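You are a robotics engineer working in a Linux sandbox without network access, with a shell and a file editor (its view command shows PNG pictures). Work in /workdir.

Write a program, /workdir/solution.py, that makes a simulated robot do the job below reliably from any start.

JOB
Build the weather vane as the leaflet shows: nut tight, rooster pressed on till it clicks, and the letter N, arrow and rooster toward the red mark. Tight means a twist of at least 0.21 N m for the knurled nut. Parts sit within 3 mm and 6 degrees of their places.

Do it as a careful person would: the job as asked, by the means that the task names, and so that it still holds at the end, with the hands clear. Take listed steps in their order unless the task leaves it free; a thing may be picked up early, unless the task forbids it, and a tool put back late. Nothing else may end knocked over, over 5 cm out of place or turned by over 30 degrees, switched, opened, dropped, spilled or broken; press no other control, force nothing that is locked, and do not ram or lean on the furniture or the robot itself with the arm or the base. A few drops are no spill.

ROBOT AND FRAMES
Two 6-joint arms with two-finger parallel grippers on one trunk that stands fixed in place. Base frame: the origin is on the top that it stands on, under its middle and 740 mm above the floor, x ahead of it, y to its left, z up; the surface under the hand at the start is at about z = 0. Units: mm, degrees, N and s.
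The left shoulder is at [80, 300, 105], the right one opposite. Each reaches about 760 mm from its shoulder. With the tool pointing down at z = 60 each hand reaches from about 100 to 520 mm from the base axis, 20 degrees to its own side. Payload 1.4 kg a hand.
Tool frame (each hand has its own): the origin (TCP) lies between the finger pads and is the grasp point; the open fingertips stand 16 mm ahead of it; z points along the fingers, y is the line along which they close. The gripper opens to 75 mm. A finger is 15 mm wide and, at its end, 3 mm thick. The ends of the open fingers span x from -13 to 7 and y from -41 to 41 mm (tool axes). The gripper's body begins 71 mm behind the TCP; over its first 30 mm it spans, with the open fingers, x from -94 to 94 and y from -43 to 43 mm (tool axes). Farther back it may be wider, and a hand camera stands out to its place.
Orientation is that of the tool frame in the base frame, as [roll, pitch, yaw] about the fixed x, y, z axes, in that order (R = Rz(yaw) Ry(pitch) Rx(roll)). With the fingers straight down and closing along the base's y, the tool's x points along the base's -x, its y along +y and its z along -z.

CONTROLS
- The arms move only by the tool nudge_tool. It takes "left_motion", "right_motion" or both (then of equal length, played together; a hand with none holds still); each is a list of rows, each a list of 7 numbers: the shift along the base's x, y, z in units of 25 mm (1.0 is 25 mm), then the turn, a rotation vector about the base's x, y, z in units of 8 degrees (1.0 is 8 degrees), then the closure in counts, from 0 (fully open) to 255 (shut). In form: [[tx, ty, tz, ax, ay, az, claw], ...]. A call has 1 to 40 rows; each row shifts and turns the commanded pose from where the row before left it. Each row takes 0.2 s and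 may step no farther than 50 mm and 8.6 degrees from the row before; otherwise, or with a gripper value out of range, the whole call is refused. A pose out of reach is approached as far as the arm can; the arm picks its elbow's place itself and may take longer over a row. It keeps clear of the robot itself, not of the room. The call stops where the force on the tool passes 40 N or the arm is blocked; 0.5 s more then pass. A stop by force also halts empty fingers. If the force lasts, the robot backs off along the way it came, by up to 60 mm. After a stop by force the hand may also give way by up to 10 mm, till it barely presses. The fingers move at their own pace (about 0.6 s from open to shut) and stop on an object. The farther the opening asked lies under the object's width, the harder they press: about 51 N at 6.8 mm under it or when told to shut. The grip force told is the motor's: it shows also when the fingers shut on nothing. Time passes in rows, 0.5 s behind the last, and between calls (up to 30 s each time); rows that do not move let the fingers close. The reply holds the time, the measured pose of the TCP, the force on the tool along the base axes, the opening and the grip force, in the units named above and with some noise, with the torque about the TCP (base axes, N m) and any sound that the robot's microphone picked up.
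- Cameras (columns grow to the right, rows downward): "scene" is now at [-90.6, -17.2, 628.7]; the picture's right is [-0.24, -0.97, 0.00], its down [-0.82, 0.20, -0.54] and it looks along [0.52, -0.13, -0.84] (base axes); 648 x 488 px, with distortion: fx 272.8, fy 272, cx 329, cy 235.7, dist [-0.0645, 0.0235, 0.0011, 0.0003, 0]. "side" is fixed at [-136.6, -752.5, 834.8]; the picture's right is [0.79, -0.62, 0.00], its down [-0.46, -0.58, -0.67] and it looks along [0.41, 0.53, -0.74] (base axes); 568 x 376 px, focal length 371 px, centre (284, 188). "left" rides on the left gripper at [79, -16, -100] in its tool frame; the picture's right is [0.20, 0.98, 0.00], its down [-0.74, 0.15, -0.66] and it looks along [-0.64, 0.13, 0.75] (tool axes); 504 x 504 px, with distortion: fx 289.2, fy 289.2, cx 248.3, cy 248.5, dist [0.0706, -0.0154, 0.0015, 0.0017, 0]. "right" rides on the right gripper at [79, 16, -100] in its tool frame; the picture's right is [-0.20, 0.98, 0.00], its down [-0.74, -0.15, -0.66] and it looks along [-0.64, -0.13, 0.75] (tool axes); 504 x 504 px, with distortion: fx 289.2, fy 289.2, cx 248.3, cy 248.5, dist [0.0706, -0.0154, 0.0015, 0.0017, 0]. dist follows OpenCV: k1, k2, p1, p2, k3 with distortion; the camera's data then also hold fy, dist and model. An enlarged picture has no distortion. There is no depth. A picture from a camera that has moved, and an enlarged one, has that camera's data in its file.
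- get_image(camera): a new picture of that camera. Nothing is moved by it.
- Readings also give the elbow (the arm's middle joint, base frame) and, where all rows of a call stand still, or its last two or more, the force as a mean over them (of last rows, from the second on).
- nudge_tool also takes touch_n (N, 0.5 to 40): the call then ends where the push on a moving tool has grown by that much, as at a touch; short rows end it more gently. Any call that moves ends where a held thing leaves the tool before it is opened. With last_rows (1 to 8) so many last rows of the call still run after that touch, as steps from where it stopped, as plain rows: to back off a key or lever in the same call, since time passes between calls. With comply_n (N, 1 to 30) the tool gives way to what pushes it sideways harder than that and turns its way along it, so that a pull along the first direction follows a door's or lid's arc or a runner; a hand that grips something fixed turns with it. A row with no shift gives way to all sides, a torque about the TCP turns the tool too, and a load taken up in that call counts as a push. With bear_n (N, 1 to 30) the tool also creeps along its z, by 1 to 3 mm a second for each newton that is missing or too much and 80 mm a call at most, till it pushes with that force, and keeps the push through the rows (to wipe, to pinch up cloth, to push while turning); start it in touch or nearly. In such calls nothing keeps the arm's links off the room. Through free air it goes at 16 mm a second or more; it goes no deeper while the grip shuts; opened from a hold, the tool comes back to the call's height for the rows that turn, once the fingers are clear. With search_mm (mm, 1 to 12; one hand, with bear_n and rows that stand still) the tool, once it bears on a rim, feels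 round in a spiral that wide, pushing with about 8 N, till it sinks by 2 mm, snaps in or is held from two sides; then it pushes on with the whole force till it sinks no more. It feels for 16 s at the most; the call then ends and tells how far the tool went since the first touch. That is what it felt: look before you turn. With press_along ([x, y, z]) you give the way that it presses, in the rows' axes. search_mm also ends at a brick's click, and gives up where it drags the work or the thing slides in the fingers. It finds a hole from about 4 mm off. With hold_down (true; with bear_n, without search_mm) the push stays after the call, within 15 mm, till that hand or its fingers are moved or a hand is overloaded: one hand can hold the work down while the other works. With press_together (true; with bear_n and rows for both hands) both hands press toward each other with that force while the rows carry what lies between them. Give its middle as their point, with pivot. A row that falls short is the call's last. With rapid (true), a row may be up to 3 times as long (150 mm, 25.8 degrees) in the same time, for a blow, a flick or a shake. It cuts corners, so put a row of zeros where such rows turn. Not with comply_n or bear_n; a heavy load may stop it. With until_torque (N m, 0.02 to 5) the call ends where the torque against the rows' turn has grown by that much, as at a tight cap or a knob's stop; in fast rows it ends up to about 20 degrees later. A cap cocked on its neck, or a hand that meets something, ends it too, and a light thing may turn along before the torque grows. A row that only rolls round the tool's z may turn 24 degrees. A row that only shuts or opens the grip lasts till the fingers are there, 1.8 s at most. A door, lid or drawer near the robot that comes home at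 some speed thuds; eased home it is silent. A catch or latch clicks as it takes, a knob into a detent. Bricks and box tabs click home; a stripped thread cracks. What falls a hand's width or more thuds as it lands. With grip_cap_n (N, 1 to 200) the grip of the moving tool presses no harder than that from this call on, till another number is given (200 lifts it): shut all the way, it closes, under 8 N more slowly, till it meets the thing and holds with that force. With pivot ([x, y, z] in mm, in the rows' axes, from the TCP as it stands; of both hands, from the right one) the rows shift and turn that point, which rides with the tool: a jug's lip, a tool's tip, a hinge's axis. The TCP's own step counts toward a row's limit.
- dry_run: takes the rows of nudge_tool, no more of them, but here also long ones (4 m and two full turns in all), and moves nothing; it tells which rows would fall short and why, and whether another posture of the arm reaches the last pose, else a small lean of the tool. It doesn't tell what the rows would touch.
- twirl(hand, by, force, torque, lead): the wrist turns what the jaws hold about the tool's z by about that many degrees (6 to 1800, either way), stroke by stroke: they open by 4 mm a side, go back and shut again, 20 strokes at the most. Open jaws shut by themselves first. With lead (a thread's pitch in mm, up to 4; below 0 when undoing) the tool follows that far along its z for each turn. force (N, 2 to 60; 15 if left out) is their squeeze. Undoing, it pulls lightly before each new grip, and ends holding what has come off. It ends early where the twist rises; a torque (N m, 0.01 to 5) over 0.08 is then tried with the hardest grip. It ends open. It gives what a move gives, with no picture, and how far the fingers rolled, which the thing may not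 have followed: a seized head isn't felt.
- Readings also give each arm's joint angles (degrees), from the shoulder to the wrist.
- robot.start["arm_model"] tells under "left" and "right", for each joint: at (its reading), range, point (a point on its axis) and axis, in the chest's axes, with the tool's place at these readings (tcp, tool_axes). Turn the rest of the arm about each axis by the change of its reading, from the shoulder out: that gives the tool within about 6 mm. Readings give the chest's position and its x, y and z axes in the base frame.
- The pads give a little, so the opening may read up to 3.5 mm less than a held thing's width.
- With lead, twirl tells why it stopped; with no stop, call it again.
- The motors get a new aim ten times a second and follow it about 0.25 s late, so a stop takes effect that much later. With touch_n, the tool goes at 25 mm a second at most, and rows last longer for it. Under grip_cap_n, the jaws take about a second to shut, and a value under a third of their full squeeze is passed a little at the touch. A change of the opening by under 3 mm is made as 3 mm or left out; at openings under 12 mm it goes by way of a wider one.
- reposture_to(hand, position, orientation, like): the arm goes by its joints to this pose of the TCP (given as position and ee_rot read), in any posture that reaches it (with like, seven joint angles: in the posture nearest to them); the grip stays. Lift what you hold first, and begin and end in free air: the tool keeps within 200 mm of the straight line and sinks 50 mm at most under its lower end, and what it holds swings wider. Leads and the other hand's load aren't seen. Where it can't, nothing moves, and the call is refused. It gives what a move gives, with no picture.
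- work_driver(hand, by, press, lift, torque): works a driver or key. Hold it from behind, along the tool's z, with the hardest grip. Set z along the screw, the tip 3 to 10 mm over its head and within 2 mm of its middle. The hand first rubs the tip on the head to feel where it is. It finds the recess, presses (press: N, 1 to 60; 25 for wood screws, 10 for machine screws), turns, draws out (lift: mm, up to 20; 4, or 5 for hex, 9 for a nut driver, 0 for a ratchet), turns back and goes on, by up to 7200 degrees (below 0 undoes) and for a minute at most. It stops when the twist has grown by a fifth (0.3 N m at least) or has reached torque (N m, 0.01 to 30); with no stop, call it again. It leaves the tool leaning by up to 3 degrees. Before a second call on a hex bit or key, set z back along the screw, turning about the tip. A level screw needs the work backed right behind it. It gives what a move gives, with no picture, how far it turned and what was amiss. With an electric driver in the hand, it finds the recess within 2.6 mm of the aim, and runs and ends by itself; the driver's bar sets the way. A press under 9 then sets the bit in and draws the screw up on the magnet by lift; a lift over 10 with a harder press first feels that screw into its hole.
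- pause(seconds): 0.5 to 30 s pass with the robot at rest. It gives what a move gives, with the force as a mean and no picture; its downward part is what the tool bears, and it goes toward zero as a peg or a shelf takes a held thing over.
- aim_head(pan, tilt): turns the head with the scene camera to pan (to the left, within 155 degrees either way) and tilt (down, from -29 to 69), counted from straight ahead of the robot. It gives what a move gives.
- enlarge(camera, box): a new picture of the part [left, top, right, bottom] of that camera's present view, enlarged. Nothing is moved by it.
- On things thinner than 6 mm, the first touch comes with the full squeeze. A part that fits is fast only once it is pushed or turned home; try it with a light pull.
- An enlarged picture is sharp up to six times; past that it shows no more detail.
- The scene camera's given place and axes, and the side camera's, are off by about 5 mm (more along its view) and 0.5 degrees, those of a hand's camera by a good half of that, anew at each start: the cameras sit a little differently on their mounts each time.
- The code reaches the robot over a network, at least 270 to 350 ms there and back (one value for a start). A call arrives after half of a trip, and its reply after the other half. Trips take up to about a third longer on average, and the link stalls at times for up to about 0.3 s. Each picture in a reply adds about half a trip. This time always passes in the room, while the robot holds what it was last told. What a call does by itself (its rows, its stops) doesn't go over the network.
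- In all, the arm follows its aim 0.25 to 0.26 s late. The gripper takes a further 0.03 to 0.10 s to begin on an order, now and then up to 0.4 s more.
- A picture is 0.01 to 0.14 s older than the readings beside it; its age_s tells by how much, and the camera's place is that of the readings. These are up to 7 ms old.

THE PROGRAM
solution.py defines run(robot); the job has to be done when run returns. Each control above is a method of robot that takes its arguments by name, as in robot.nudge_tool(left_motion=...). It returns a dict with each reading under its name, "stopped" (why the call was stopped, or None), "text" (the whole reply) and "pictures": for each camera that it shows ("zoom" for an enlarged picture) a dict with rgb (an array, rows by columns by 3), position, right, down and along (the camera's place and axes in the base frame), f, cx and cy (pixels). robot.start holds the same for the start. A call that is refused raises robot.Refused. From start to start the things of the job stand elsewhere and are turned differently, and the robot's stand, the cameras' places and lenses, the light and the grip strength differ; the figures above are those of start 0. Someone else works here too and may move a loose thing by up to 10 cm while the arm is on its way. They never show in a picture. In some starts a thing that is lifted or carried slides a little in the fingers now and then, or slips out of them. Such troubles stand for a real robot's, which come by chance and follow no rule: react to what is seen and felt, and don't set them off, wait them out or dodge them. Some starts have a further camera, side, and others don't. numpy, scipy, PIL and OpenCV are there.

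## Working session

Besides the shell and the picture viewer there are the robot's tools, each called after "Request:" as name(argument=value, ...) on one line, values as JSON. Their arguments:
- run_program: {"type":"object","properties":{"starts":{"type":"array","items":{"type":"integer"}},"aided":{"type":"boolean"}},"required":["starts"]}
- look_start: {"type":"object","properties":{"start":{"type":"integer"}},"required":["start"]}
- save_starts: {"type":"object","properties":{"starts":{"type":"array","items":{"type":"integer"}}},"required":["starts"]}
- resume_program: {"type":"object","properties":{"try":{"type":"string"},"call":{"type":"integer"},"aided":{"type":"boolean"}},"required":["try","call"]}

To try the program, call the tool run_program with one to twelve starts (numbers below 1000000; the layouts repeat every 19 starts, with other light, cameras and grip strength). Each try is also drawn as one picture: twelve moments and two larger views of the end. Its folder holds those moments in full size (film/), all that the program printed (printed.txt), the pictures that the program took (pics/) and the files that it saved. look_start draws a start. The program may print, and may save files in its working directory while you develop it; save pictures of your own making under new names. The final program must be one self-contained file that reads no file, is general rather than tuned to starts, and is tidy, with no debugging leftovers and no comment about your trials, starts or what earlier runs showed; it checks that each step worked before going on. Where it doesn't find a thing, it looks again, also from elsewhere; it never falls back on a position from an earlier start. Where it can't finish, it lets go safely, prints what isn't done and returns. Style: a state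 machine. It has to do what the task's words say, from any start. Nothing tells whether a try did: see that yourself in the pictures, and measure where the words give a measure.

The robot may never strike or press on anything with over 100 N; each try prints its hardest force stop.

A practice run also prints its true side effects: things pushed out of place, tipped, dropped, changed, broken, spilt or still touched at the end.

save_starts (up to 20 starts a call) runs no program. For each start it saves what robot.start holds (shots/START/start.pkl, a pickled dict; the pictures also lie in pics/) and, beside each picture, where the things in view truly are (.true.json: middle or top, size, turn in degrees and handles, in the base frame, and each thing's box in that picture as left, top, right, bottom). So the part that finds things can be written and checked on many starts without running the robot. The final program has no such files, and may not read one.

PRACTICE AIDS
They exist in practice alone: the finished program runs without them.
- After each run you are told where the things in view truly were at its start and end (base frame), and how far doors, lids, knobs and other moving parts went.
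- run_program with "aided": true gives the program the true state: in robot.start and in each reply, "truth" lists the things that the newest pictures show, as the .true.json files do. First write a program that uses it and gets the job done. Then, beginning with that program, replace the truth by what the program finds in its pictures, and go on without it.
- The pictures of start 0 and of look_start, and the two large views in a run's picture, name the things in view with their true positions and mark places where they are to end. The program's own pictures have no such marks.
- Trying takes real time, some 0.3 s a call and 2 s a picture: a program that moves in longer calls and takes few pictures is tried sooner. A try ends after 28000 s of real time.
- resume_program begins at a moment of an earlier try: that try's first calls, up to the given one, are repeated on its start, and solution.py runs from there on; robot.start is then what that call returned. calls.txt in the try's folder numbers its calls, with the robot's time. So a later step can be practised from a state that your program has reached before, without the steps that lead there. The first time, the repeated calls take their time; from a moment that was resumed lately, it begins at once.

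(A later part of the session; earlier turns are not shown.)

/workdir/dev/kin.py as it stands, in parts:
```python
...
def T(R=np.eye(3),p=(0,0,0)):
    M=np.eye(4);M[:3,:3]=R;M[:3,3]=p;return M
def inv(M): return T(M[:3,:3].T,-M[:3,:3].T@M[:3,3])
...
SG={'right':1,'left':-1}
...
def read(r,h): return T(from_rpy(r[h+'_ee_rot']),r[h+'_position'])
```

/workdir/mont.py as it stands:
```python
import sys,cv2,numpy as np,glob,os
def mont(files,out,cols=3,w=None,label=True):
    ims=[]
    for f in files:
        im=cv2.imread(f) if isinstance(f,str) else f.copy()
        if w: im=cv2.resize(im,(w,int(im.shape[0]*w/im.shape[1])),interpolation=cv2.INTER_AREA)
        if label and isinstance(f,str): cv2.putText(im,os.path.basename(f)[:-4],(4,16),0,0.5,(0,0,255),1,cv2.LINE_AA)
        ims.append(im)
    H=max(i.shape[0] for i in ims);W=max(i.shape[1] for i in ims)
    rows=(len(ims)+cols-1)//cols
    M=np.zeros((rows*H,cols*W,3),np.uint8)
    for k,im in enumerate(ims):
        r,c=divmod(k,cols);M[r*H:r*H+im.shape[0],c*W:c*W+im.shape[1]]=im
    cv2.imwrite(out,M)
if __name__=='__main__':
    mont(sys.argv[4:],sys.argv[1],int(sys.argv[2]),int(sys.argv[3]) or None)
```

View /workdir/v/a.png

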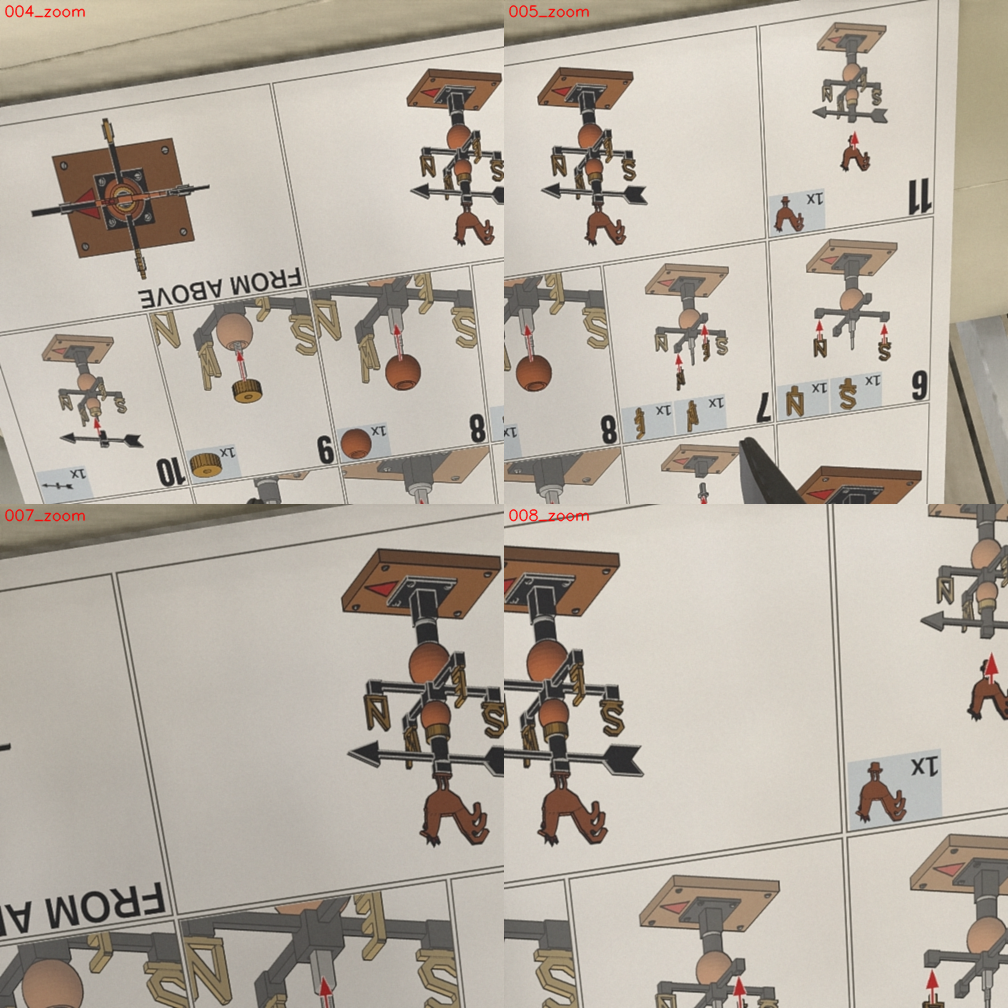

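View /workdir/v/b.png

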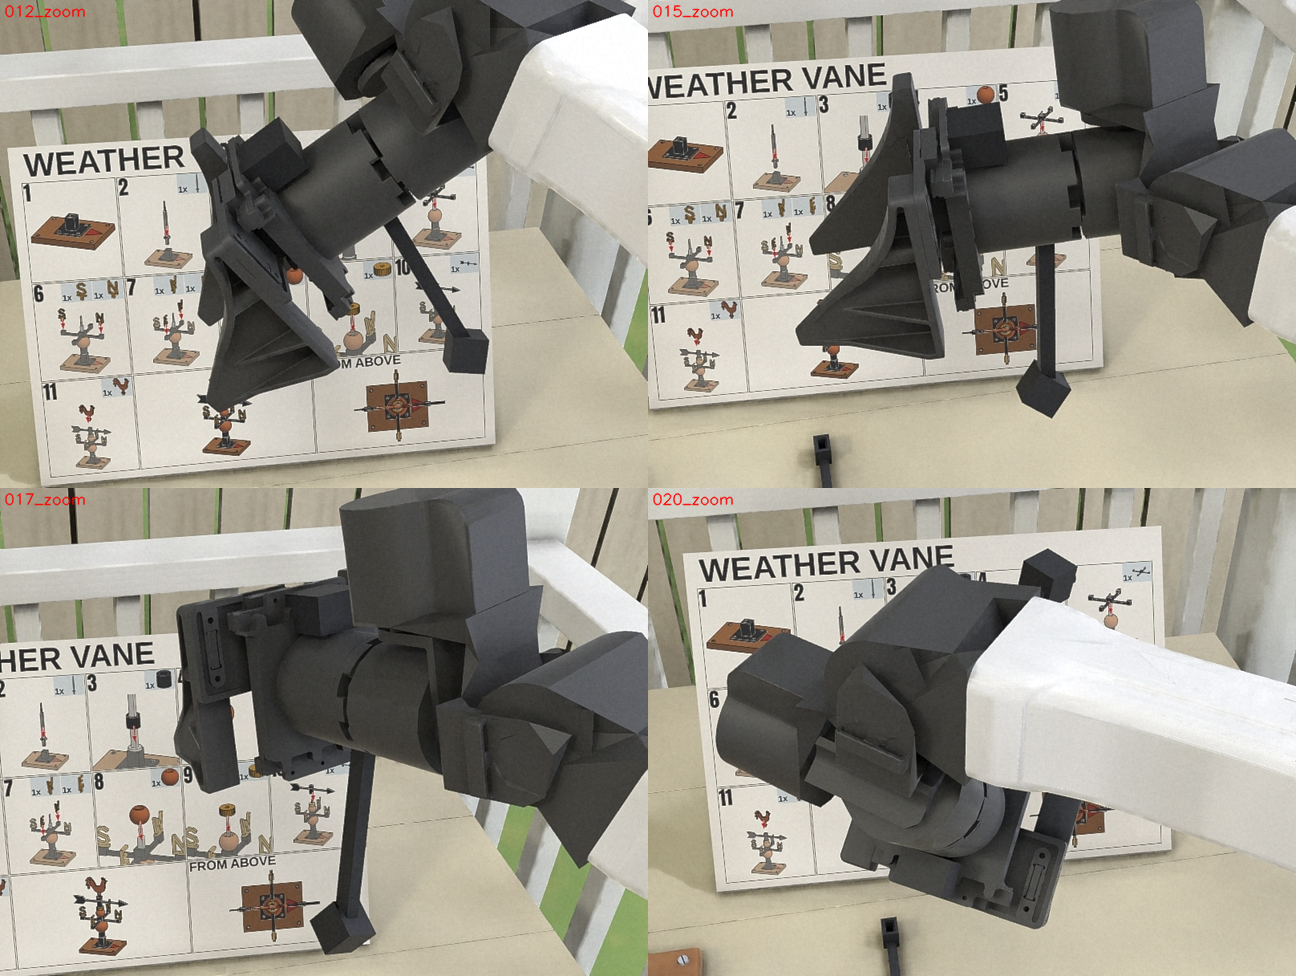

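```bash
cd /workdir
cat > dev/bp.py <<'EOF'
import json,numpy as np
np.set_printoptions(precision=1,suppress=True,linewidth=200)
def ray(c,u):
    return np.array(c['along'])+(u[0]-c['cx'])/c['f']*np.array(c['right'])+(u[1]-c['cy'])/c.get('fy',c['f'])*np.array(c['down'])
def bp(c,u,z):
    d=ray(c,u);o=np.array(c['position']);return o+d*(z-o[2])/d[2]
def height(c,u,P):
    d=ray(c,u);o=np.array(c['position']);t=((P[:2]-o[:2])@d[:2])/(d[:2]@d[:2]);return (o+t*d)[2]
EOF
cd dev; python3 -c "
from bp import *
c=json.load(open('../runs/002_start7/pics/006_zoom.json'))
b=bp(c,(436,431),0);print(b,height(c,(438,413),b))
z=15
P=np.array([bp(c,u,z) for u in [(183,110),(518,199),(438,414),(74,300)]]);o=P.mean(0);ex=P[1]-P[0]+P[2]-P[3];ex/=np.linalg.norm(ex);R=np.array([ex,np.cross([0,0,1],ex),[0,0,1]])
print(o,np.degrees(np.arctan2(ex[1],ex[0])))
f=lambda us,z:print(np.array([R@(bp(c,u,z)-o)+[0,0,o[2]] for u in us]))
f([(183,110),(518,199),(438,414),(74,300)],15)
f([(197,129),(485,208),(417,381),(108,289)],17)
f([(401,241),(472,298),(372,307)],15)
f([(256,172),(397,210),(349,320),(202,278)],19)
f([(265,185),(374,215),(336,299),(226,267)],21)
f([(284,166),(339,180),(321,219),(265,204)],51)
"

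```

```text
[321.6 113.4   0. ] 13.986070226539368
[384.2 198.4  15. ] -89.94970738976694
[[-84.4  62.2  15. ]
 [ 84.4  63.8  15. ]
 [ 85.2 -63.8  15. ]
 [-85.2 -62.2  15. ]]
[[-72.4  51.2  17. ]
 [ 71.8  51.5  17. ]
 [ 71.9 -52.1  17. ]
 [-72.7 -52.6  17. ]]
[[ 41.   20.7  15. ]
 [ 80.9   0.5  15. ]
 [ 40.7 -19.7  15. ]]
[[-35.1  33.7  19. ]
 [ 34.4  34.5  19. ]
 [ 34.3 -32.9  19. ]
 [-35.  -33.7  19. ]]
[[-27.6  26.   21. ]
 [ 25.8  26.3  21. ]
 [ 25.6 -25.4  21. ]
 [-26.7 -25.5  21. ]]
[[-14.   15.2  51. ]
 [ 11.8  16.   51. ]
 [ 11.9  -8.1  51. ]
 [-14.   -8.5  51. ]]
```

```bash
cd /workdir; python3 -c "
import cv2,numpy as np,json
ims=[]
for s,h in ((4,'left'),(12,'right')):
    c=json.load(open(f'shots/{s}/pics/000_{h}.json'));im=cv2.imread(f'shots/{s}/pics/000_{h}.png')
    K=np.array([[c['f'],0,c['cx']],[0,c['fy'],c['cy']],[0,0,1]])
    im=cv2.undistort(im,K,np.array(c['dist'],float))
    im=(255*(im/255.)**0.55).astype(np.uint8)
    ims.append(cv2.resize(im[150:],None,fx=2,fy=2,interpolation=cv2.INTER_CUBIC))
cv2.imwrite('v/a.png',np.hstack(ims))
import sys;sys.path.insert(0,'dev')
from kin import *
import pickle
np.set_printoptions(precision=3,suppress=True,linewidth=200)
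for s in range(4):
  d=pickle.load(open(f'shots/{s}/start.pkl','rb'))
  for h in SG:
    c=d['pictures'][h];C=T(np.array([c['right'],c['down'],c['along']]).T,c['position']);M=inv(read(d,h))@C
    print(s,h,M[:3,3],M[:3,:3].T.ravel(),c['cx'],c['cy'],c['dist'][:2])
"
```

```text
0 right [  79.381   15.739 -101.196] [-0.204  0.979 -0.    -0.738 -0.154 -0.657 -0.643 -0.134  0.754] 248.3 248.5 [ 0.071 -0.015]
0 left [  79.155  -15.977 -101.245] [ 0.202  0.979 -0.    -0.738  0.152 -0.658 -0.644  0.133  0.753] 248.3 248.5 [ 0.071 -0.015]
1 right [  78.484   17.603 -101.407] [-0.201  0.98  -0.001 -0.739 -0.152 -0.656 -0.642 -0.131  0.755] 248.3 248.5 [ 0.071 -0.015]
1 left [  78.205  -16.118 -101.308] [ 0.204  0.979 -0.001 -0.739  0.154 -0.656 -0.642  0.134  0.755] 248.3 248.5 [ 0.071 -0.015]
2 right [  79.132   17.174 -100.856] [-0.201  0.98   0.001 -0.738 -0.151 -0.658 -0.644 -0.133  0.753] 248.3 248.5 [ 0.071 -0.015]
2 left [  78.748  -15.861 -100.991] [ 0.203  0.979  0.001 -0.738  0.154 -0.657 -0.644  0.133  0.754] 248.3 248.5 [ 0.071 -0.015]
3 right [  78.802   17.614 -100.953] [-0.202  0.979 -0.002 -0.739 -0.153 -0.656 -0.643 -0.132  0.754] 248.3 248.5 [ 0.071 -0.015]
3 left [  78.255  -15.671 -101.256] [ 0.203  0.979 -0.    -0.739  0.153 -0.657 -0.643  0.134  0.754] 248.3 248.5 [ 0.071 -0.015]
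```

View /workdir/v/a.png

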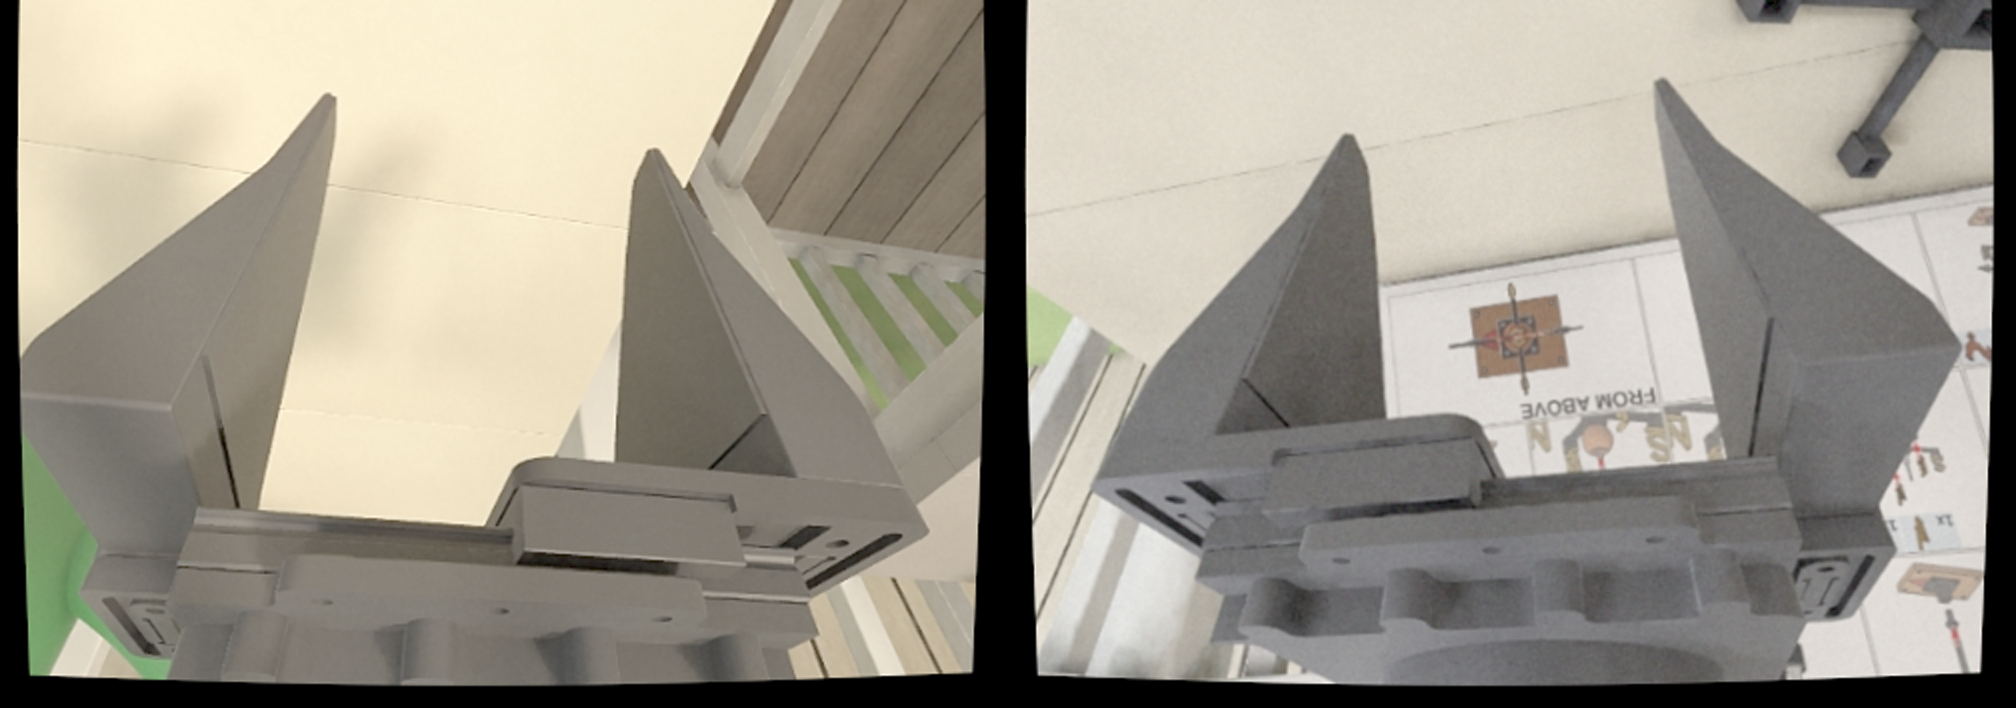

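```bash
cd /workdir/dev; python3 -c "
from kin import *
import pickle,cv2
np.set_printoptions(precision=1,suppress=True,linewidth=200)
def cam(s,h):
    d=pickle.load(open(f'../shots/{s}/start.pkl','rb'));c=d['pictures'][h]
    return c,inv(read(d,h))@T(np.array([c['right'],c['down'],c['along']]).T,c['position'])
def bp(c,M,u,ax,val):
    d=M[:3,:3]@[(u[0]/2-c['cx'])/c['f'],(u[1]/2+150-c['cy'])/c['f'],1];o=M[:3,3];return o+d*(val-o[ax])/d[ax]
c,M=cam(12,'right')
o=np.array([1008,0])
print('inner -y',[bp(c,M,np.array(u)-o,1,-37.5) for u in [(1346,134),(1355,138),(1366,172),(1386,415),(1290,275),(1212,435)]])
print('inner +y',[bp(c,M,np.array(u)-o,1,37.5) for u in [(1662,79),(1655,86),(1664,160),(1727,455),(1740,240),(1795,365),(1780,455)]])
print('side',[bp(c,M,np.array(u)-o,0,5) for u in [(1296,210),(1143,372),(1095,485),(1716,143),(1932,303),(1960,345),(1795,365)]])
c,M=cam(4,'left')
print('inner +y',[bp(c,M,u,1,37.5) for u in [(652,149),(645,152),(633,180),(616,460),(797,477)]])
print('inner -y',[bp(c,M,u,1,-37.5) for u in [(330,94),(337,100),(333,135),(258,508),(175,405),(197,505)]])
for h in SG:
  out=[]
  for s in range(10):
    c,M=cam(s,h);g=c['rgb'].max(2).astype(float)
    row=[]
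    for x0,x1 in ((140,200),(310,360)):
        p=g[175:240,x0:x1];m=(p<0.55*np.median(p[:6])).astype(np.uint8);n,l=cv2.connectedComponents(m);k=np.bincount(l[-1][l[-1]>0]).argmax();ys,xs=np.nonzero(l==k);i=ys<=ys.min()+2
        row+=[xs[i].mean()+x0,ys.min()+175]
    P=(inv(M)@np.array([[0,-39,16,1],[0,39,16,1]]).T)[:3].T
    print(h,s,np.array(row),(P[:,:2]/P[:,2:]*c['f']+[c['cx'],c['cy']]).ravel())
"
```

```text
inner -y [array([  9.9, -37.5,  12.3]), array([  6.1, -37.5,  15.9]), array([ -2.8, -37.5,  13.4]), array([-39.3, -37.5, -32.8]), array([ 11.3, -37.5, -33. ]), array([ 15. , -37.5, -64.1])]
inner +y [array([ 6.1, 37.5, 18.1]), array([-1.6, 37.5, 27.8]), array([-18.7,  37.5,  18.9]), array([-52.4,  37.5, -43.2]), array([ 12. ,  37.5, -39.9]), array([ 12.5,  37.5, -61.6]), array([ -9.1,  37.5, -62.8])]
side [array([  5. , -46.9,  -7.1]), array([  5. , -64.5, -45.2]), array([  5. , -62.3, -64.4]), array([ 5. , 43. , -7.2]), array([  5. ,  60.8, -50.1]), array([  5. ,  60.6, -57. ]), array([  5. ,  39.9, -57.3])]
inner +y [array([ 4. , 37.5, 13.2]), array([ 0.9, 37.5, 16.1]), array([-7.9, 37.5, 15.5]), array([-46.8,  37.5, -39.9]), array([ 10.7,  37.5, -67.8])]
inner -y [array([ 10.5, -37.5,   3.1]), array([  4.2, -37.5,  10.7]), array([ -3. , -37.5,   7.2]), array([-46.5, -37.5, -56.1]), array([ 18.2, -37.5, -70.2]), array([ -3.4, -37.5, -71.7])]
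right 0 [164.  218.  336.4 187. ] [174.5 229.  330.9 202. ]
right 1 [169.5 221.  336.1 192. ] [169.9 228.1 326.2 201.4]
right 2 [165.5 225.  331.2 196. ] [171.4 228.9 327.9 202.3]
right 3 [166.8 225.  333.  196. ] [169.8 229.  326.3 202.1]
right 4 [161.7 219.  327.2 189. ] [171.6 226.4 329.1 199. ]
right 5 [166.6 221.  329.2 191. ] [170.2 229.  326.4 202.2]
right 6 [163.  215.  326.4 186. ] [168.9 227.7 325.7 200.2]
right 7 [172.8 221.  328.3 194. ] [171.1 230.  331.5 202.3]
right 8 [157.  221.  324.6 191. ] [172.2 226.7 329.8 199.6]
right 9 [168.7 208.  333.  191. ] [175.1 228.1 333.  201. ]
left 0 [163.2 188.  330.1 218. ] [166.5 201.3 322.9 228. ]
left 1 [158.7 196.  324.  225. ] [166.4 200.2 323.3 227.5]
left 2 [167.7 189.  335.6 219. ] [166.3 200.9 323.3 228.1]
left 3 [165.2 191.  330.3 218. ] [165.7 199.9 322.8 227.1]
left 4 [163.1 197.  326.9 224. ] [167.4 201.1 324.7 228. ]
left 5 [168.2 198.  326.1 225. ] [165.6 200.4 322.5 227.6]
left 6 [161.4 195.  326.2 224. ] [166.8 199.4 323.8 226.4]
left 7 [172.8 197.  334.2 224. ] [166.5 201.  323.3 227.7]
left 8 [170.2 195.  329.6 223. ] [168.  200.5 324.6 227.8]Traceback (most recent call last):
  File "<string>", line 24, in <module>
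    p=g[175:240,x0:x1];m=(p<0.55*np.median(p[:6])).astype(np.uint8);n,l=cv2.connectedComponents(m);k=np.bincount(l[-1][l[-1]>0]).argmax();ys,xs=np.nonzero(l==k);i=ys<=ys.min()+2
                                                                                                     ~~~~~~~~~~~~~~~~~~~~~~~~~~~~~~~~~~^^
ValueError: attempt to get argmax of an empty sequence
```

```bash
mkdir -p /workdir/src; cd /workdir/src; cat > s00_head.py <<'EOF'
"""Builds the weather vane of the leaflet with two arms."""
import itertools

import cv2
import numpy as np
from scipy.spatial.transform import Rotation

DEG = np.pi / 180
UP = np.array([0.0, 0.0, 1.0])
HANDS = ("right", "left")


class Trouble(Exception):
    """A step did not work out."""


EOF
cat > s10_geom.py <<'EOF'
# ---------------------------------------------------------------- poses

def _turn(angle, i, j):
    """Rotation matrices that turn axis i toward axis j; angle (degrees) may be an array."""
    angle = np.asarray(angle, float) * DEG
    m = np.zeros(angle.shape + (3, 3))
    m[..., 3 - i - j, 3 - i - j] = 1
    m[..., i, i] = m[..., j, j] = np.cos(angle)
    m[..., j, i] = np.sin(angle)
    m[..., i, j] = -m[..., j, i]
    return m


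def rx(angle):
    return _turn(angle, 1, 2)


def ry(angle):
    return _turn(angle, 2, 0)


def rz(angle):
    return _turn(angle, 0, 1)


def pose(rot=np.eye(3), at=(0, 0, 0)):
    m = np.eye(4)
    m[:3, :3], m[:3, 3] = rot, at
    return m


def shift(x=0.0, y=0.0, z=0.0):
    return pose(at=(x, y, z))


def inverse(m):
    return pose(m[:3, :3].T, -m[:3, :3].T @ m[:3, 3])


def carry(m, points):
    return np.asarray(points, float) @ m[:3, :3].T + m[:3, 3]


def to_rotvec(rot):
    return Rotation.from_matrix(rot).as_rotvec() / DEG


def from_rotvec(vector):
    return cv2.Rodrigues(np.asarray(vector, float) * DEG)[0]


def twist(six):
    """The pose made of a shift (mm) and a rotation vector (degrees)."""
    return pose(from_rotvec(six[3:]), six[:3])


def moved(m, six):
    """Pose m shifted along, and turned on the spot about, the outer frame's axes."""
    return pose(from_rotvec(six[3:]) @ m[:3, :3], m[:3, 3] + six[:3])


def difference(a, b):
    """The six numbers for which moved(b, six) is a."""
    return np.r_[a[:3, 3] - b[:3, 3], to_rotvec(a[:3, :3] @ b[:3, :3].T)]


def norm(v):
    return np.linalg.norm(v, axis=-1)


def unit(v):
    v = np.asarray(v, float)
    return v / np.maximum(norm(v), 1e-9)[..., None]


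def dot(a, b):
    return (a * b).sum(-1)


def wrap(angle, period=360):
    return (angle + period / 2) % period - period / 2


def heading(m):
    return np.arctan2(m[1, 0], m[0, 0]) / DEG


def lean(m):
    return np.arccos(np.clip(m[2, 2], -1, 1)) / DEG


# ---------------------------------------------------------------- arm kinematics

FINGERS_DOWN = np.diag([-1.0, 1.0, -1.0])
SIDE = {"right": 1, "left": -1}
SHOULDER = {hand: np.array([60.0, -300.0 * side, 105.0]) for hand, side in SIDE.items()}
UPPER_ARM = np.array([0.0, 0.0, 264.0])
FOREARM = np.array([-60.0, 0.0, 245.0])
WRIST = np.array([0.0, 0.0, -73.9])
HAND = np.array([44.0, 0.0, 166.3])
LIMITS = {hand: np.array([sorted((-148 * side, 173 * side)), (-88, 118), (2, 175), (-88, 88), (-88, 88), (-118, 118)], float)
          for hand, side in SIDE.items()}


def tool_pose(at, yaw=0.0, tilt=0.0):
    """Fingers down, closing level; a positive tilt swings the fingertips toward yaw and lowers the camera."""
    return pose(rz(yaw) @ ry(-tilt) @ FINGERS_DOWN, at)


def links(hand, q):
    """Origin and axes of upper arm, forearm, wrist and tool; q may hold many sets of joint angles."""
    q = np.asarray(q, float)
    base = rz(q[..., 0])
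    upper = base @ ry(q[..., 1])
    fore = upper @ ry(q[..., 2])
    wrist = fore @ ry(q[..., 3] - 180)
    tool = wrist @ rx(q[..., 4]) @ rz(q[..., 5]) @ FINGERS_DOWN
    shoulder = SHOULDER[hand] + 20 * base[..., 0]
    elbow = shoulder + upper @ UPPER_ARM
    joint = elbow + fore @ FOREARM
    return (shoulder, upper), (elbow, fore), (joint, wrist), (joint + wrist @ WRIST + tool @ HAND, tool)


def forward(hand, q):
    at, rot = links(hand, q)[3]
    return pose(rot, at)


def backward(hand, m):
    """Joint angles that put the tool at pose m, or None where the arm is too short."""
    joint = m[:3, 3] - m[:3, :3] @ HAND - SHOULDER[hand]
    swing = np.arctan2(joint[1], joint[0]) / DEG
    rot = rz(-swing) @ m[:3, :3] @ FINGERS_DOWN
    pitch = np.arctan2(rot[0, 2], rot[2, 2]) / DEG
    reach = np.array([np.hypot(*joint[:2]) - 20, 0, joint[2]]) - ry(pitch) @ WRIST
    a, b = norm(UPPER_ARM), norm(FOREARM)
    cosine = (reach @ reach - a * a - b * b) / (2 * a * b)
    if abs(cosine) > 1:
        return None
    bend = np.arccos(cosine)
    shoulder = (np.arctan2(reach[0], reach[2]) - np.arctan2(b * np.sin(bend), a + b * cosine)) / DEG
    elbow = (bend - np.arctan2(FOREARM[0], FOREARM[2])) / DEG
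    return np.array([swing, shoulder, elbow, pitch + 180 - shoulder - elbow,
                     np.arcsin(np.clip(-rot[1, 2], -1, 1)) / DEG, np.arctan2(rot[1, 0], rot[1, 1]) / DEG])


def joint_room(hand, q):
    """Degrees left to the nearest joint limit; the elbow also keeps away from full stretch."""
    if q is None:
        return -90.0
    return min((q - LIMITS[hand][:, 0]).min(), (LIMITS[hand][:, 1] - q).min(), q[2] - 28)


EOF
cat > s20_shape.py <<'EOF'
# ---------------------------------------------------------------- shapes

BLACK, COPPER, BRASS, STEEL, WOOD, RED = range(6)
UPRIGHT = pose(rx(90))  # an outline drawn in x and y stands up in x and z


def rectangle(length, width, x=0.0, y=0.0):
    return np.array([(-1, -1), (1, -1), (1, 1), (-1, 1)]) * (length / 2, width / 2) + (x, y)


def triangulate(outline):
    """Ear clipping of an anticlockwise outline, as index triples."""
    def area(a, b, c):
        return (b[0] - a[0]) * (c[1] - a[1]) - (b[1] - a[1]) * (c[0] - a[0])

    left, found = list(range(len(outline))), []
    while len(left) > 2:
        for k in range(len(left)):
            ear = left[k - 2], left[k - 1], left[k]
            a, b, c = outline[list(ear)]
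            if area(a, b, c) > 0 and not any(min(area(a, b, p), area(b, c, p), area(c, a, p)) > 0
                                             for p in outline[[i for i in left if i not in ear]]):
                break
        found.append(ear)
        left.remove(ear[1])
    return found


class Shape:
    """A thing's edges, to be matched in pictures, and its faces, which hide edges."""

    def __init__(self, step=1.5):
        self.step = step
        self.sharp = np.zeros((0, 13))   # point, tangent, both faces' normals, colour
        self.smooth = np.zeros((0, 10))  # point on an axis, axis, radius, normal (radial, axial), colour
        self.faces = np.zeros((0, 3, 3))

    def _sharp(self, frame, colour, points, *directions):
        rot = frame[:3, :3].T
        columns = [carry(frame, points)] + [np.broadcast_to(d, points.shape) @ rot for d in directions]
        self.sharp = np.vstack([self.sharp, np.c_[np.hstack(columns), np.full(len(points), colour)]])

    def _fractions(self, length):
        count = max(1, int(round(length / self.step)))
        return ((np.arange(count) + 0.5) / count)[:, None]

    def edge(self, a, b, one, other, colour, frame=np.eye(4)):
        a, b = np.asarray(a, float), np.asarray(b, float)
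        self._sharp(frame, colour, a + (b - a) * self._fractions(norm(b - a)), unit(b - a), one, other)
        return self

    def mark(self, outline, z, colour, frame=np.eye(4)):
        """An outline on a face: paint, or the rim of a hole."""
        for a, b in zip(outline, np.roll(outline, -1, 0)):
            self.edge((*a, z), (*b, z), UP, UP, colour, frame)
        return self

    def prism(self, outline, low, high, colour, frame=np.eye(4), hides=True):
        outline = np.asarray(outline, float)
        if cv2.contourArea(outline.astype(np.float32), True) < 0:
            outline = outline[::-1]
        ahead = np.roll(outline, -1, 0)
        sides = unit(np.cross(np.c_[ahead - outline, np.zeros(len(outline))], UP))
        faces = []
        for a, b, side, before in zip(outline, ahead, sides, np.roll(sides, 1, 0)):
            self.edge((*a, high), (*b, high), side, UP, colour, frame)
            self.edge((*a, low), (*b, low), side, -UP, colour, frame)
            if side @ before < 0.85:
                self.edge((*a, low), (*a, high), side, before, colour, frame)
            faces += [((*a, low), (*b, low), (*b, high)), ((*a, low), (*b, high), (*a, high))]
        for ear in triangulate(outline):
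            corners = outline[list(ear)]
            faces += [np.c_[corners, [high] * 3], np.c_[corners[::-1], [low] * 3]]
        if hides:
            self.faces = np.vstack([self.faces, carry(frame, faces)])
        return self

    def box(self, length, width, low, high, colour, x=0.0, y=0.0, frame=np.eye(4)):
        return self.prism(rectangle(length, width, x, y), low, high, colour, frame)

    def ring(self, radius, z, colour, frame=np.eye(4), one=(0, 1), other=(0, 1)):
        """A circular edge between two faces with the given (radial, axial) normals."""
        out = rz(360 * self._fractions(2 * np.pi * radius)[:, 0])[..., 0]
        self._sharp(frame, colour, out * radius + z * UP, np.cross(UP, out),
                    out * one[0] + UP * one[1], out * other[0] + UP * other[1])
        return self

    def lathe(self, profile, colour, frame=np.eye(4), hides=True):
        """A turned body; profile lists (radius, z) from below."""
        profile = np.array([(0, profile[0][1]), *profile, (0, profile[-1][1])], float)
        normals = unit(np.diff(profile, axis=0)[:, ::-1] * (1, -1))
        for k in range(1, len(profile) - 1):
            if normals[k - 1] @ normals[k] < 0.85 and profile[k, 0] > 1:
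                self.ring(*profile[k], colour, frame, normals[k - 1], normals[k])
        for a, b, normal in zip(profile, profile[1:], normals):
            if normal[0] > 0.05:
                r, z = (a + (b - a) * self._fractions(norm(b - a))).T
                rest = np.tile([*normal, colour], (len(r), 1))
                rows = np.c_[carry(frame, z[:, None] * UP), np.tile(frame[:3, 2], (len(r), 1)), r, rest]
                self.smooth = np.vstack([self.smooth, rows])
        if hides:
            coarse = cv2.approxPolyDP(profile.astype(np.float32), 0.6, False)[:, 0]
            spokes = rz(np.linspace(0, 360, 13))[..., 0]
            grid = spokes * coarse[:, None, :1] + UP * coarse[:, None, 1:]
            a, b, c, d = grid[:-1, :-1], grid[:-1, 1:], grid[1:, 1:], grid[1:, :-1]
            faces = np.vstack([np.stack(corners, 2).reshape(-1, 3, 3) for corners in ((a, b, c), (a, c, d))])
            self.faces = np.vstack([self.faces, carry(frame, faces)])
        return self

    def outline_from(self, eye):
        """Edge points that face the eye, the normals of their planes of sight, colours, and which lie on the outline."""
        point, tangent, one, other = (self.sharp[:, k:k + 3] for k in (0, 3, 6, 9))
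        sight = unit(eye - point)
        facing = np.c_[dot(one, sight), dot(other, sight)]
        keep = (facing.max(1) > 0.1) & ((facing.min(1) > 0.1) | (facing.min(1) < 0))
        normal = unit(np.cross(tangent, sight))
        normal *= np.where(dot(normal, one + other) < 0, -1, 1)[:, None]
        found = [(point[keep], normal[keep], self.sharp[keep, 12], facing.min(1)[keep] < 0)]
        centre, axis = self.smooth[:, :3], self.smooth[:, 3:6]
        radius, radial, axial, colour = self.smooth[:, 6:].T
        height = dot(eye - centre, axis)
        across = eye - centre - height[:, None] * axis
        cosine = (radial * radius - axial * height) / (radial * norm(across) + 1e-9)
        keep = np.abs(cosine) < 1
        for sign in (1, -1):
            sine = sign * np.sqrt(np.maximum(1 - cosine ** 2, 0))
            out = unit(across) * cosine[:, None] + np.cross(axis, unit(across)) * sine[:, None]
            found.append(((centre + out * radius[:, None])[keep], (out * radial[:, None] + axis * axial[:, None])[keep],
                          colour[keep], np.ones(keep.sum(), bool)))
        return [np.concatenate(column) for column in zip(*found)]


def hidden(eye, points, faces, slack=0.8):
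    """Which points lie behind a face as seen from the eye."""
    result = np.zeros(len(points), bool)
    if not len(points) or not len(faces):
        return result
    rays, corners = points - eye, faces - eye
    normals = np.cross(corners[:, 1] - corners[:, 0], corners[:, 2] - corners[:, 0])
    offsets = dot(normals, corners[:, 0])
    corners, normals, offsets = (a[offsets < -1e-6] for a in (corners, normals, offsets))
    inside = rays @ normals.T * (1 - slack / norm(rays))[:, None] < offsets
    for k in range(3):
        inside &= rays @ np.cross(corners[:, k - 1], corners[:, k]).T <= 0
    return inside.any(1)


EOF
cat > s40_plan.py <<'EOF'
# ---------------------------------------------------------------- clearance and paths

def _rod(a, b, radius, count):
    return [(*p, radius) for p in np.linspace(a, b, count)]


def _finger_balls():
    """Balls (x, y beyond the pad, z, radius) that fill one finger."""
    balls = []
    for z, far, thick in ((13, -10, 4), (6, -13, 5), (-2, -17, 7), (-11, -22, 10), (-22, -30, 14), (-35, -42, 19),
                          (-48, -58, 24), (-60, -94, 24)):
        r = thick / 2
        balls += _rod((9 - r, r, z), (far + r, r, z), r, int(np.ceil((9 - far) / max(thick * 0.8, 5))))
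    return np.array(balls)


FINGER_BALLS = _finger_balls()
BODY_BALLS = np.array([(x, y, -84, 15) for x in np.linspace(-80, -8, 5) for y in np.linspace(-30, 30, 4)]
                      + _rod((-44, 0, -115), (-44, 0, -170), 33, 4) + [(-85, 0, -110, 20)])
ARM_BALLS = (np.array(_rod((0, 0, 60), (0, 0, 264), 44, 6)),
             np.array(_rod((-45, 0, 30), (-60, 0, 245), 40, 7)),
             np.array([(0, 0, -30, 38), (45, 0, -74, 36), (70, 0, -74, 30)]))


def hand_balls(hand, gap):
    camera = np.array([79, 16 * SIDE[hand], -101])
    fingers = [(FINGER_BALLS + (0, gap / 2, 0, 0)) * (1, side, 1, 1) for side in (1, -1)]
    return np.vstack(fingers + [BODY_BALLS, _rod((-5, 0, -135), camera, 7, 9), [(*camera, 18)]])


def place_balls(at, rot, balls):
    """Balls given in a frame (or in many frames at once) in the outer frame."""
    centres = balls[:, :3] @ np.swapaxes(rot, -1, -2) + at[..., None, :]
    return np.concatenate([centres, np.broadcast_to(balls[:, 3:], centres.shape[:-1] + (1,))], -1)


class Solid:
    """An obstacle: a box, or (with two sizes) a cylinder, about the origin of a frame."""

    def __init__(self, frame, *size):
        self.frame, self.half = frame, np.array(size, float) / 2

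    def at(self, frame):
        return Solid(frame @ self.frame, *(2 * self.half))

    def distance(self, points):
        local = (points - self.frame[:3, 3]) @ self.frame[:3, :3]
        if len(self.half) == 2:
            local = np.stack([norm(local[..., :2]), local[..., 2]], -1)
        beyond = np.abs(local) - self.half
        return norm(np.maximum(beyond, 0)) + np.minimum(beyond.max(-1), 0)


def block(length, width, low, high, x=0.0, y=0.0):
    return Solid(shift(x, y, (low + high) / 2), length, width, high - low)


def post(diameter, low, high, x=0.0, y=0.0):
    return Solid(shift(x, y, (low + high) / 2), diameter, high - low)


STAND = [post(130, 0, 25), post(60, 0, 600, -10), block(120, 120, 540, 720, -90)] + [
    solid for x, y, _ in SHOULDER.values() for solid in (post(100, 0, 145, x + 5, y), block(80, 205, 0, 8, x, y))]


class Space:
    """The room as one arm meets it, with what its hand holds."""

    def __init__(self, hand, gap, solids, other_joints, load=np.zeros((0, 4))):
        self.hand, self.solids = hand, list(solids) + STAND
        self.tool = np.vstack([hand_balls(hand, gap), load])
        other = HANDS[hand == "right"]
        self.other = np.zeros((0, 4))
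        if other_joints is not None:
            coarse = np.array([(-44, 0, -85, 72), (-44, 0, -150, 40), (-15, 0, -25, 58), (70, 0, -104, 32), (25, 0, -120, 22)])
            self.other = np.vstack([place_balls(*link, balls)
                                    for link, balls in zip(links(other, other_joints), (*ARM_BALLS, coarse))])

    def clearance(self, joints):
        """The least distance to anything, for each set of joint angles."""
        upper, fore, wrist, tool = (place_balls(*link, balls) for link, balls in
                                    zip(links(self.hand, np.atleast_2d(joints)), (*ARM_BALLS, self.tool)))
        balls = np.concatenate([upper[:, 2:], fore, wrist, tool], 1)
        centres, radii = balls[..., :3], balls[..., 3]
        least = centres[..., 2] - radii
        low, high = centres.min((0, 1)), centres.max((0, 1))
        for solid in self.solids:
            middle = solid.frame[:3, 3]
            if norm(middle - np.clip(middle, low, high)) < norm(solid.half) + 100:
                least = np.minimum(least, solid.distance(centres) - radii)
        least = least.min(1)
        for mine, theirs, spare in ((balls, self.other[None], 10), (tool, upper, 0)):
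            if theirs.shape[1]:
                squares = (dot(mine[..., :3], mine[..., :3])[:, :, None] + dot(theirs[..., :3], theirs[..., :3])[:, None]
                           - 2 * mine[..., :3] @ np.swapaxes(theirs[..., :3], 1, 2))
                apart = np.sqrt(np.maximum(squares, 0)) - mine[:, :, None, 3] - theirs[:, None, :, 3]
                least = np.minimum(least, apart.min((1, 2)) - spare)
        return least

    def route(self, start, goal, margin=22.0):
        """Joint-space waypoints from start to goal that keep the margin, except where the ends lie closer."""
        ends = np.minimum(self.clearance([start, goal]) - 1, margin)

        def free(a, b):
            way = np.linspace(a, b, int(np.abs(b - a).max() / 2) + 2)
            need = np.minimum(*(end + 0.6 * np.abs(way - q).max(1) for end, q in zip(ends, (start, goal))))
            need = np.minimum(need, margin)
            return all((self.clearance(way[k::4]) >= need[k::4]).all() for k in (2, 0, 1, 3) if len(way) > k)

        if free(start, goal):
            return [goal]
        random = np.random.default_rng(0)
        low = np.maximum(LIMITS[self.hand][:, 0] + 3, np.minimum(start, goal) - 50)
        high = np.minimum(LIMITS[self.hand][:, 1] - 3, np.maximum(start, goal) + 50)
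        low[2] = max(low[2], 30)
        trees = [[start]], [[goal]]
        for turn in range(1500):
            mine, theirs = trees[turn % 2], trees[1 - turn % 2]
            aim = random.uniform(low, high)
            branch = min(mine, key=lambda way: norm(way[-1] - aim))
            new = branch[-1] + (aim - branch[-1]) * min(1, random.uniform(10, 45) / norm(aim - branch[-1]))
            if not free(branch[-1], new):
                continue
            mine.append(branch + [new])
            meeting = min(theirs, key=lambda way: norm(way[-1] - new))
            if free(new, meeting[-1]):
                way = (mine[-1] + meeting[::-1])[::1 if turn % 2 == 0 else -1]
                short = [0]
                while short[-1] < len(way) - 1:
                    short.append(next(k for k in range(len(way) - 1, short[-1], -1)
                                      if k == short[-1] + 1 or free(way[short[-1]], way[k])))
                return [way[k] for k in short[1:]]
        return None


EOF
cat > ../dev/lib.py <<'EOF'
import glob,os
for _f in sorted(glob.glob('/workdir/src/s*.py')):
    exec(compile(open(_f).read(),_f,'exec'),globals())
np.set_printoptions(precision=2,suppress=True,linewidth=200)
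EOF
cat > ../dev/devrob.py <<'EOF'
from lib import *
import pickle,json
class Dev:
    """Exploration helper (uses truth)."""
    def __init__(s,robot):
        s.r=robot;s.last=robot.start;s.claw={'left':0,'right':0};s.log=[];s.truth={};s.note(robot.start)
        s.cam=dict(robot.start.get('pictures',{}));s.extra=[];s.load={h:np.zeros((0,4)) for h in HANDS};s.skip=set()
        s.mount={h:inverse(s.pose(h))@campose(s.cam[h]) for h in HANDS if h in s.cam}
    def note(s,r):
        for t in r.get('truth') or []: s.truth[t['name']]=t
        if 'left_position' in r: s.last=r
        return r
    def pose(s,h):
        a=s.last[h+'_ee_rot'];return pose(rz(a[2])@ry(a[1])@rx(a[0]),s.last[h+'_position'])
    def q(s,h): return backward(h,s.pose(h))
    def solids(s):
        o=list(s.extra)
        for n,t in s.truth.items():
            if n in s.skip: continue
            F=pose(rz(t['yaw']),t['centre'])
            if 'leaflet' in n: o.append(Solid(F@pose(rx(-36)),420,20,330))
            elif 'can' in n: o+=[Solid(F@shift(x=70),260,150,302),Solid(F,459,40,302)]
            else: o.append(Solid(F,*t['size']))
        return o
    def space(s,h):
        return Space(h,s.last[h+'_finger_gap'],s.solids(),s.q(HANDS[h=='right']),s.load[h])
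    def rows(s,h,Ms,**kw):
        cur=s.pose(h);rows=[]
        for M in Ms:
            d=difference(M,cur);rows.append([float(x) for x in np.r_[d[:3]/25,d[3:]/8]]+[s.claw[h]]);cur=M
        for i in range(0,len(rows),40):
            s.note(s.r.nudge_tool(**{h+'_motion':rows[i:i+40]},**kw))
            if s.last['stopped']: print('STOP',s.last['stopped']);break
        return s.last
    def line(s,h,M,mm=25,deg=6,**kw):
        c=s.pose(h);d=difference(M,c)
        n=int(max(1,np.ceil(norm(d[:3])/mm),np.ceil(norm(d[3:])/deg)))
        return s.rows(h,[moved(c,d*k/n) for k in range(1,n+1)],**kw)
    def go(s,h,M,margin=25):
        g=backward(h,M) if M.ndim==2 else M
        way=s.space(h).route(s.q(h),g,margin)
        if way is None: print('no route');return None
        Ms=[];a=s.q(h)
        for b in way:
            n=1
            while 1:
                P=[forward(h,x) for x in np.linspace(a,b,n+1)];d=np.array([difference(A,B) for A,B in zip(P[1:],P)])
                if norm(d[:,:3]).max()<40 and norm(d[:,3:]).max()<7.5: break
                n+=1
            Ms+=P[1:];a=b
        return s.rows(h,Ms)
    def grip(s,h,c,n=1,**kw):
        s.claw[h]=c;return s.note(s.r.nudge_tool(**{h+'_motion':[[0,0,0,0,0,0,c]]*n},**kw))
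    def state(s): return {k:v for k,v in s.last.items() if k not in('pictures','text','truth')}
    def img(s,name,tag=''):
        r=s.note(s.r.get_image(camera=name));s.cam[name]=r['pictures'][name];s.log.append((tag,name,s.cam[name],s.state(),dict(s.truth)));return s.cam[name]
    def curcam(s,name):
        c=dict(s.cam[name])
        if name in HANDS:
            M=s.pose(name)@s.mount[name];c.update(position=M[:3,3],right=M[:3,0],down=M[:3,1],along=M[:3,2])
        return c
    def zoom(s,name,P,size,tag=''):
        c=s.curcam(name);u=proj(c,P)[0];H,W=c['rgb'].shape[:2]
        w=min(W,max(W/6,size*c['f']/((np.array(P)-c['position'])@c['along'])));h=w*H/W
        x=min(max(u[0]-w/2,0),W-w);y=min(max(u[1]-h/2,0),H-h)
        r=s.note(s.r.enlarge(camera=name,box=[float(v) for v in (x,y,x+w,y+h)]));s.log.append((tag,name,r['pictures']['zoom'],s.state(),dict(s.truth)));return r['pictures']['zoom']
    def lookpose(s,h,P,dist,yaw,tilt,px=(0,-0.35)):
        M=tool_pose((0,0,0),yaw,tilt);C=M@s.mount[h]
        M[:3,3]=np.array(P,float)-C[:3,3]-C[:3,:3]@unit([px[0],px[1],1])*dist;return M
    def ok(s,h,M,c=25):
        q=backward(h,M);return joint_room(h,q)>3 and s.space(h).clearance(q)[0]>c
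    def save(s): pickle.dump(s.log,open('log.pkl','wb'))
    def show(s,tag,h):
        r=s.last;print(tag,'t',r['t'],r[h+'_position'],r[h+'_ee_rot'],'F',r[h+'_contact_force'],'M',r[h+'_torque'],'gap',r[h+'_finger_gap'],r[h+'_finger_force'],r['stopped'])
def campose(c): return pose(np.array([c['right'],c['down'],c['along']]).T,c['position'])
def proj(c,P):
    P=np.atleast_2d(P)-np.array(c['position']);z=P@np.array(c['along']);x=P@np.array(c['right'])/z;y=P@np.array(c['down'])/z
    if 'dist' in c:
        k1,k2,p1,p2,k3=c['dist'];r2=x*x+y*y;g=1+k1*r2+k2*r2**2+k3*r2**3
        x,y=x*g+2*p1*x*y+p2*(r2+2*x*x),y*g+p1*(r2+2*y*y)+2*p2*x*y
    return np.c_[c['f']*x+c['cx'],c.get('fy',c['f'])*y+c['cy']]
EOF
cd /workdir; cat > solution.py <<'EOF'
import sys;sys.path.insert(0,'/workdir/dev')
from devrob import *
import time
def run(robot):
    d=Dev(robot);t0=time.time()
    c=d.cam['scene'];im=c['rgb'].astype(float)
    red=((im[...,0]>1.9*im[...,1])&(im[...,2]>0.85*im[...,1])&(im[...,0]>90)).astype(np.uint8)
    n,l,st,ce=cv2.connectedComponentsWithStats(red);u=ce[1+st[1:,4].argmax()]
    r=campose(c)[:3,:3]@[(u[0]-c['cx'])/c['f'],(u[1]-c['cy'])/c['f'],1];P=c['position']+r*(14-c['position'][2])/r[2]
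    B=P+[0,55,10];print('base',B)
    d.extra=[block(170,210,0,16,*B[:2]),post(60,0,58,*B[:2])]
    home={h:np.array([-SIDE[h]*35,-25,100,70,0,0.]) for h in HANDS}
    for h in HANDS: d.go(h,home[h])
    d.zoom('scene',B,260,'base')
    rng=np.random.default_rng(1)
    for h in HANDS:
        poses=[]
        for k in range(4000):
            M=d.lookpose(h,B,rng.uniform(200,380),rng.uniform(-150,150),rng.uniform(-50,55),(rng.uniform(-.3,.3),-0.42))
            if joint_room(h,backward(h,M))>3 and (d.mount[h][:3,2]@M[2,:3])<-0.2 and d.ok(h,M,40): poses.append(M)
            if len(poses)==26: break
        cur=d.q(h)
        while poses:
            k=int(np.argmin([norm(backward(h,M)-cur) for M in poses]));M=poses.pop(k)
            if d.go(h,M,35) is None: continue
            cur=d.q(h);d.zoom(h,B,300,'base')
        d.go(h,home[h])
        print(h,time.time()-t0)
    d.save()
EOF
```

```text
(no output)
```

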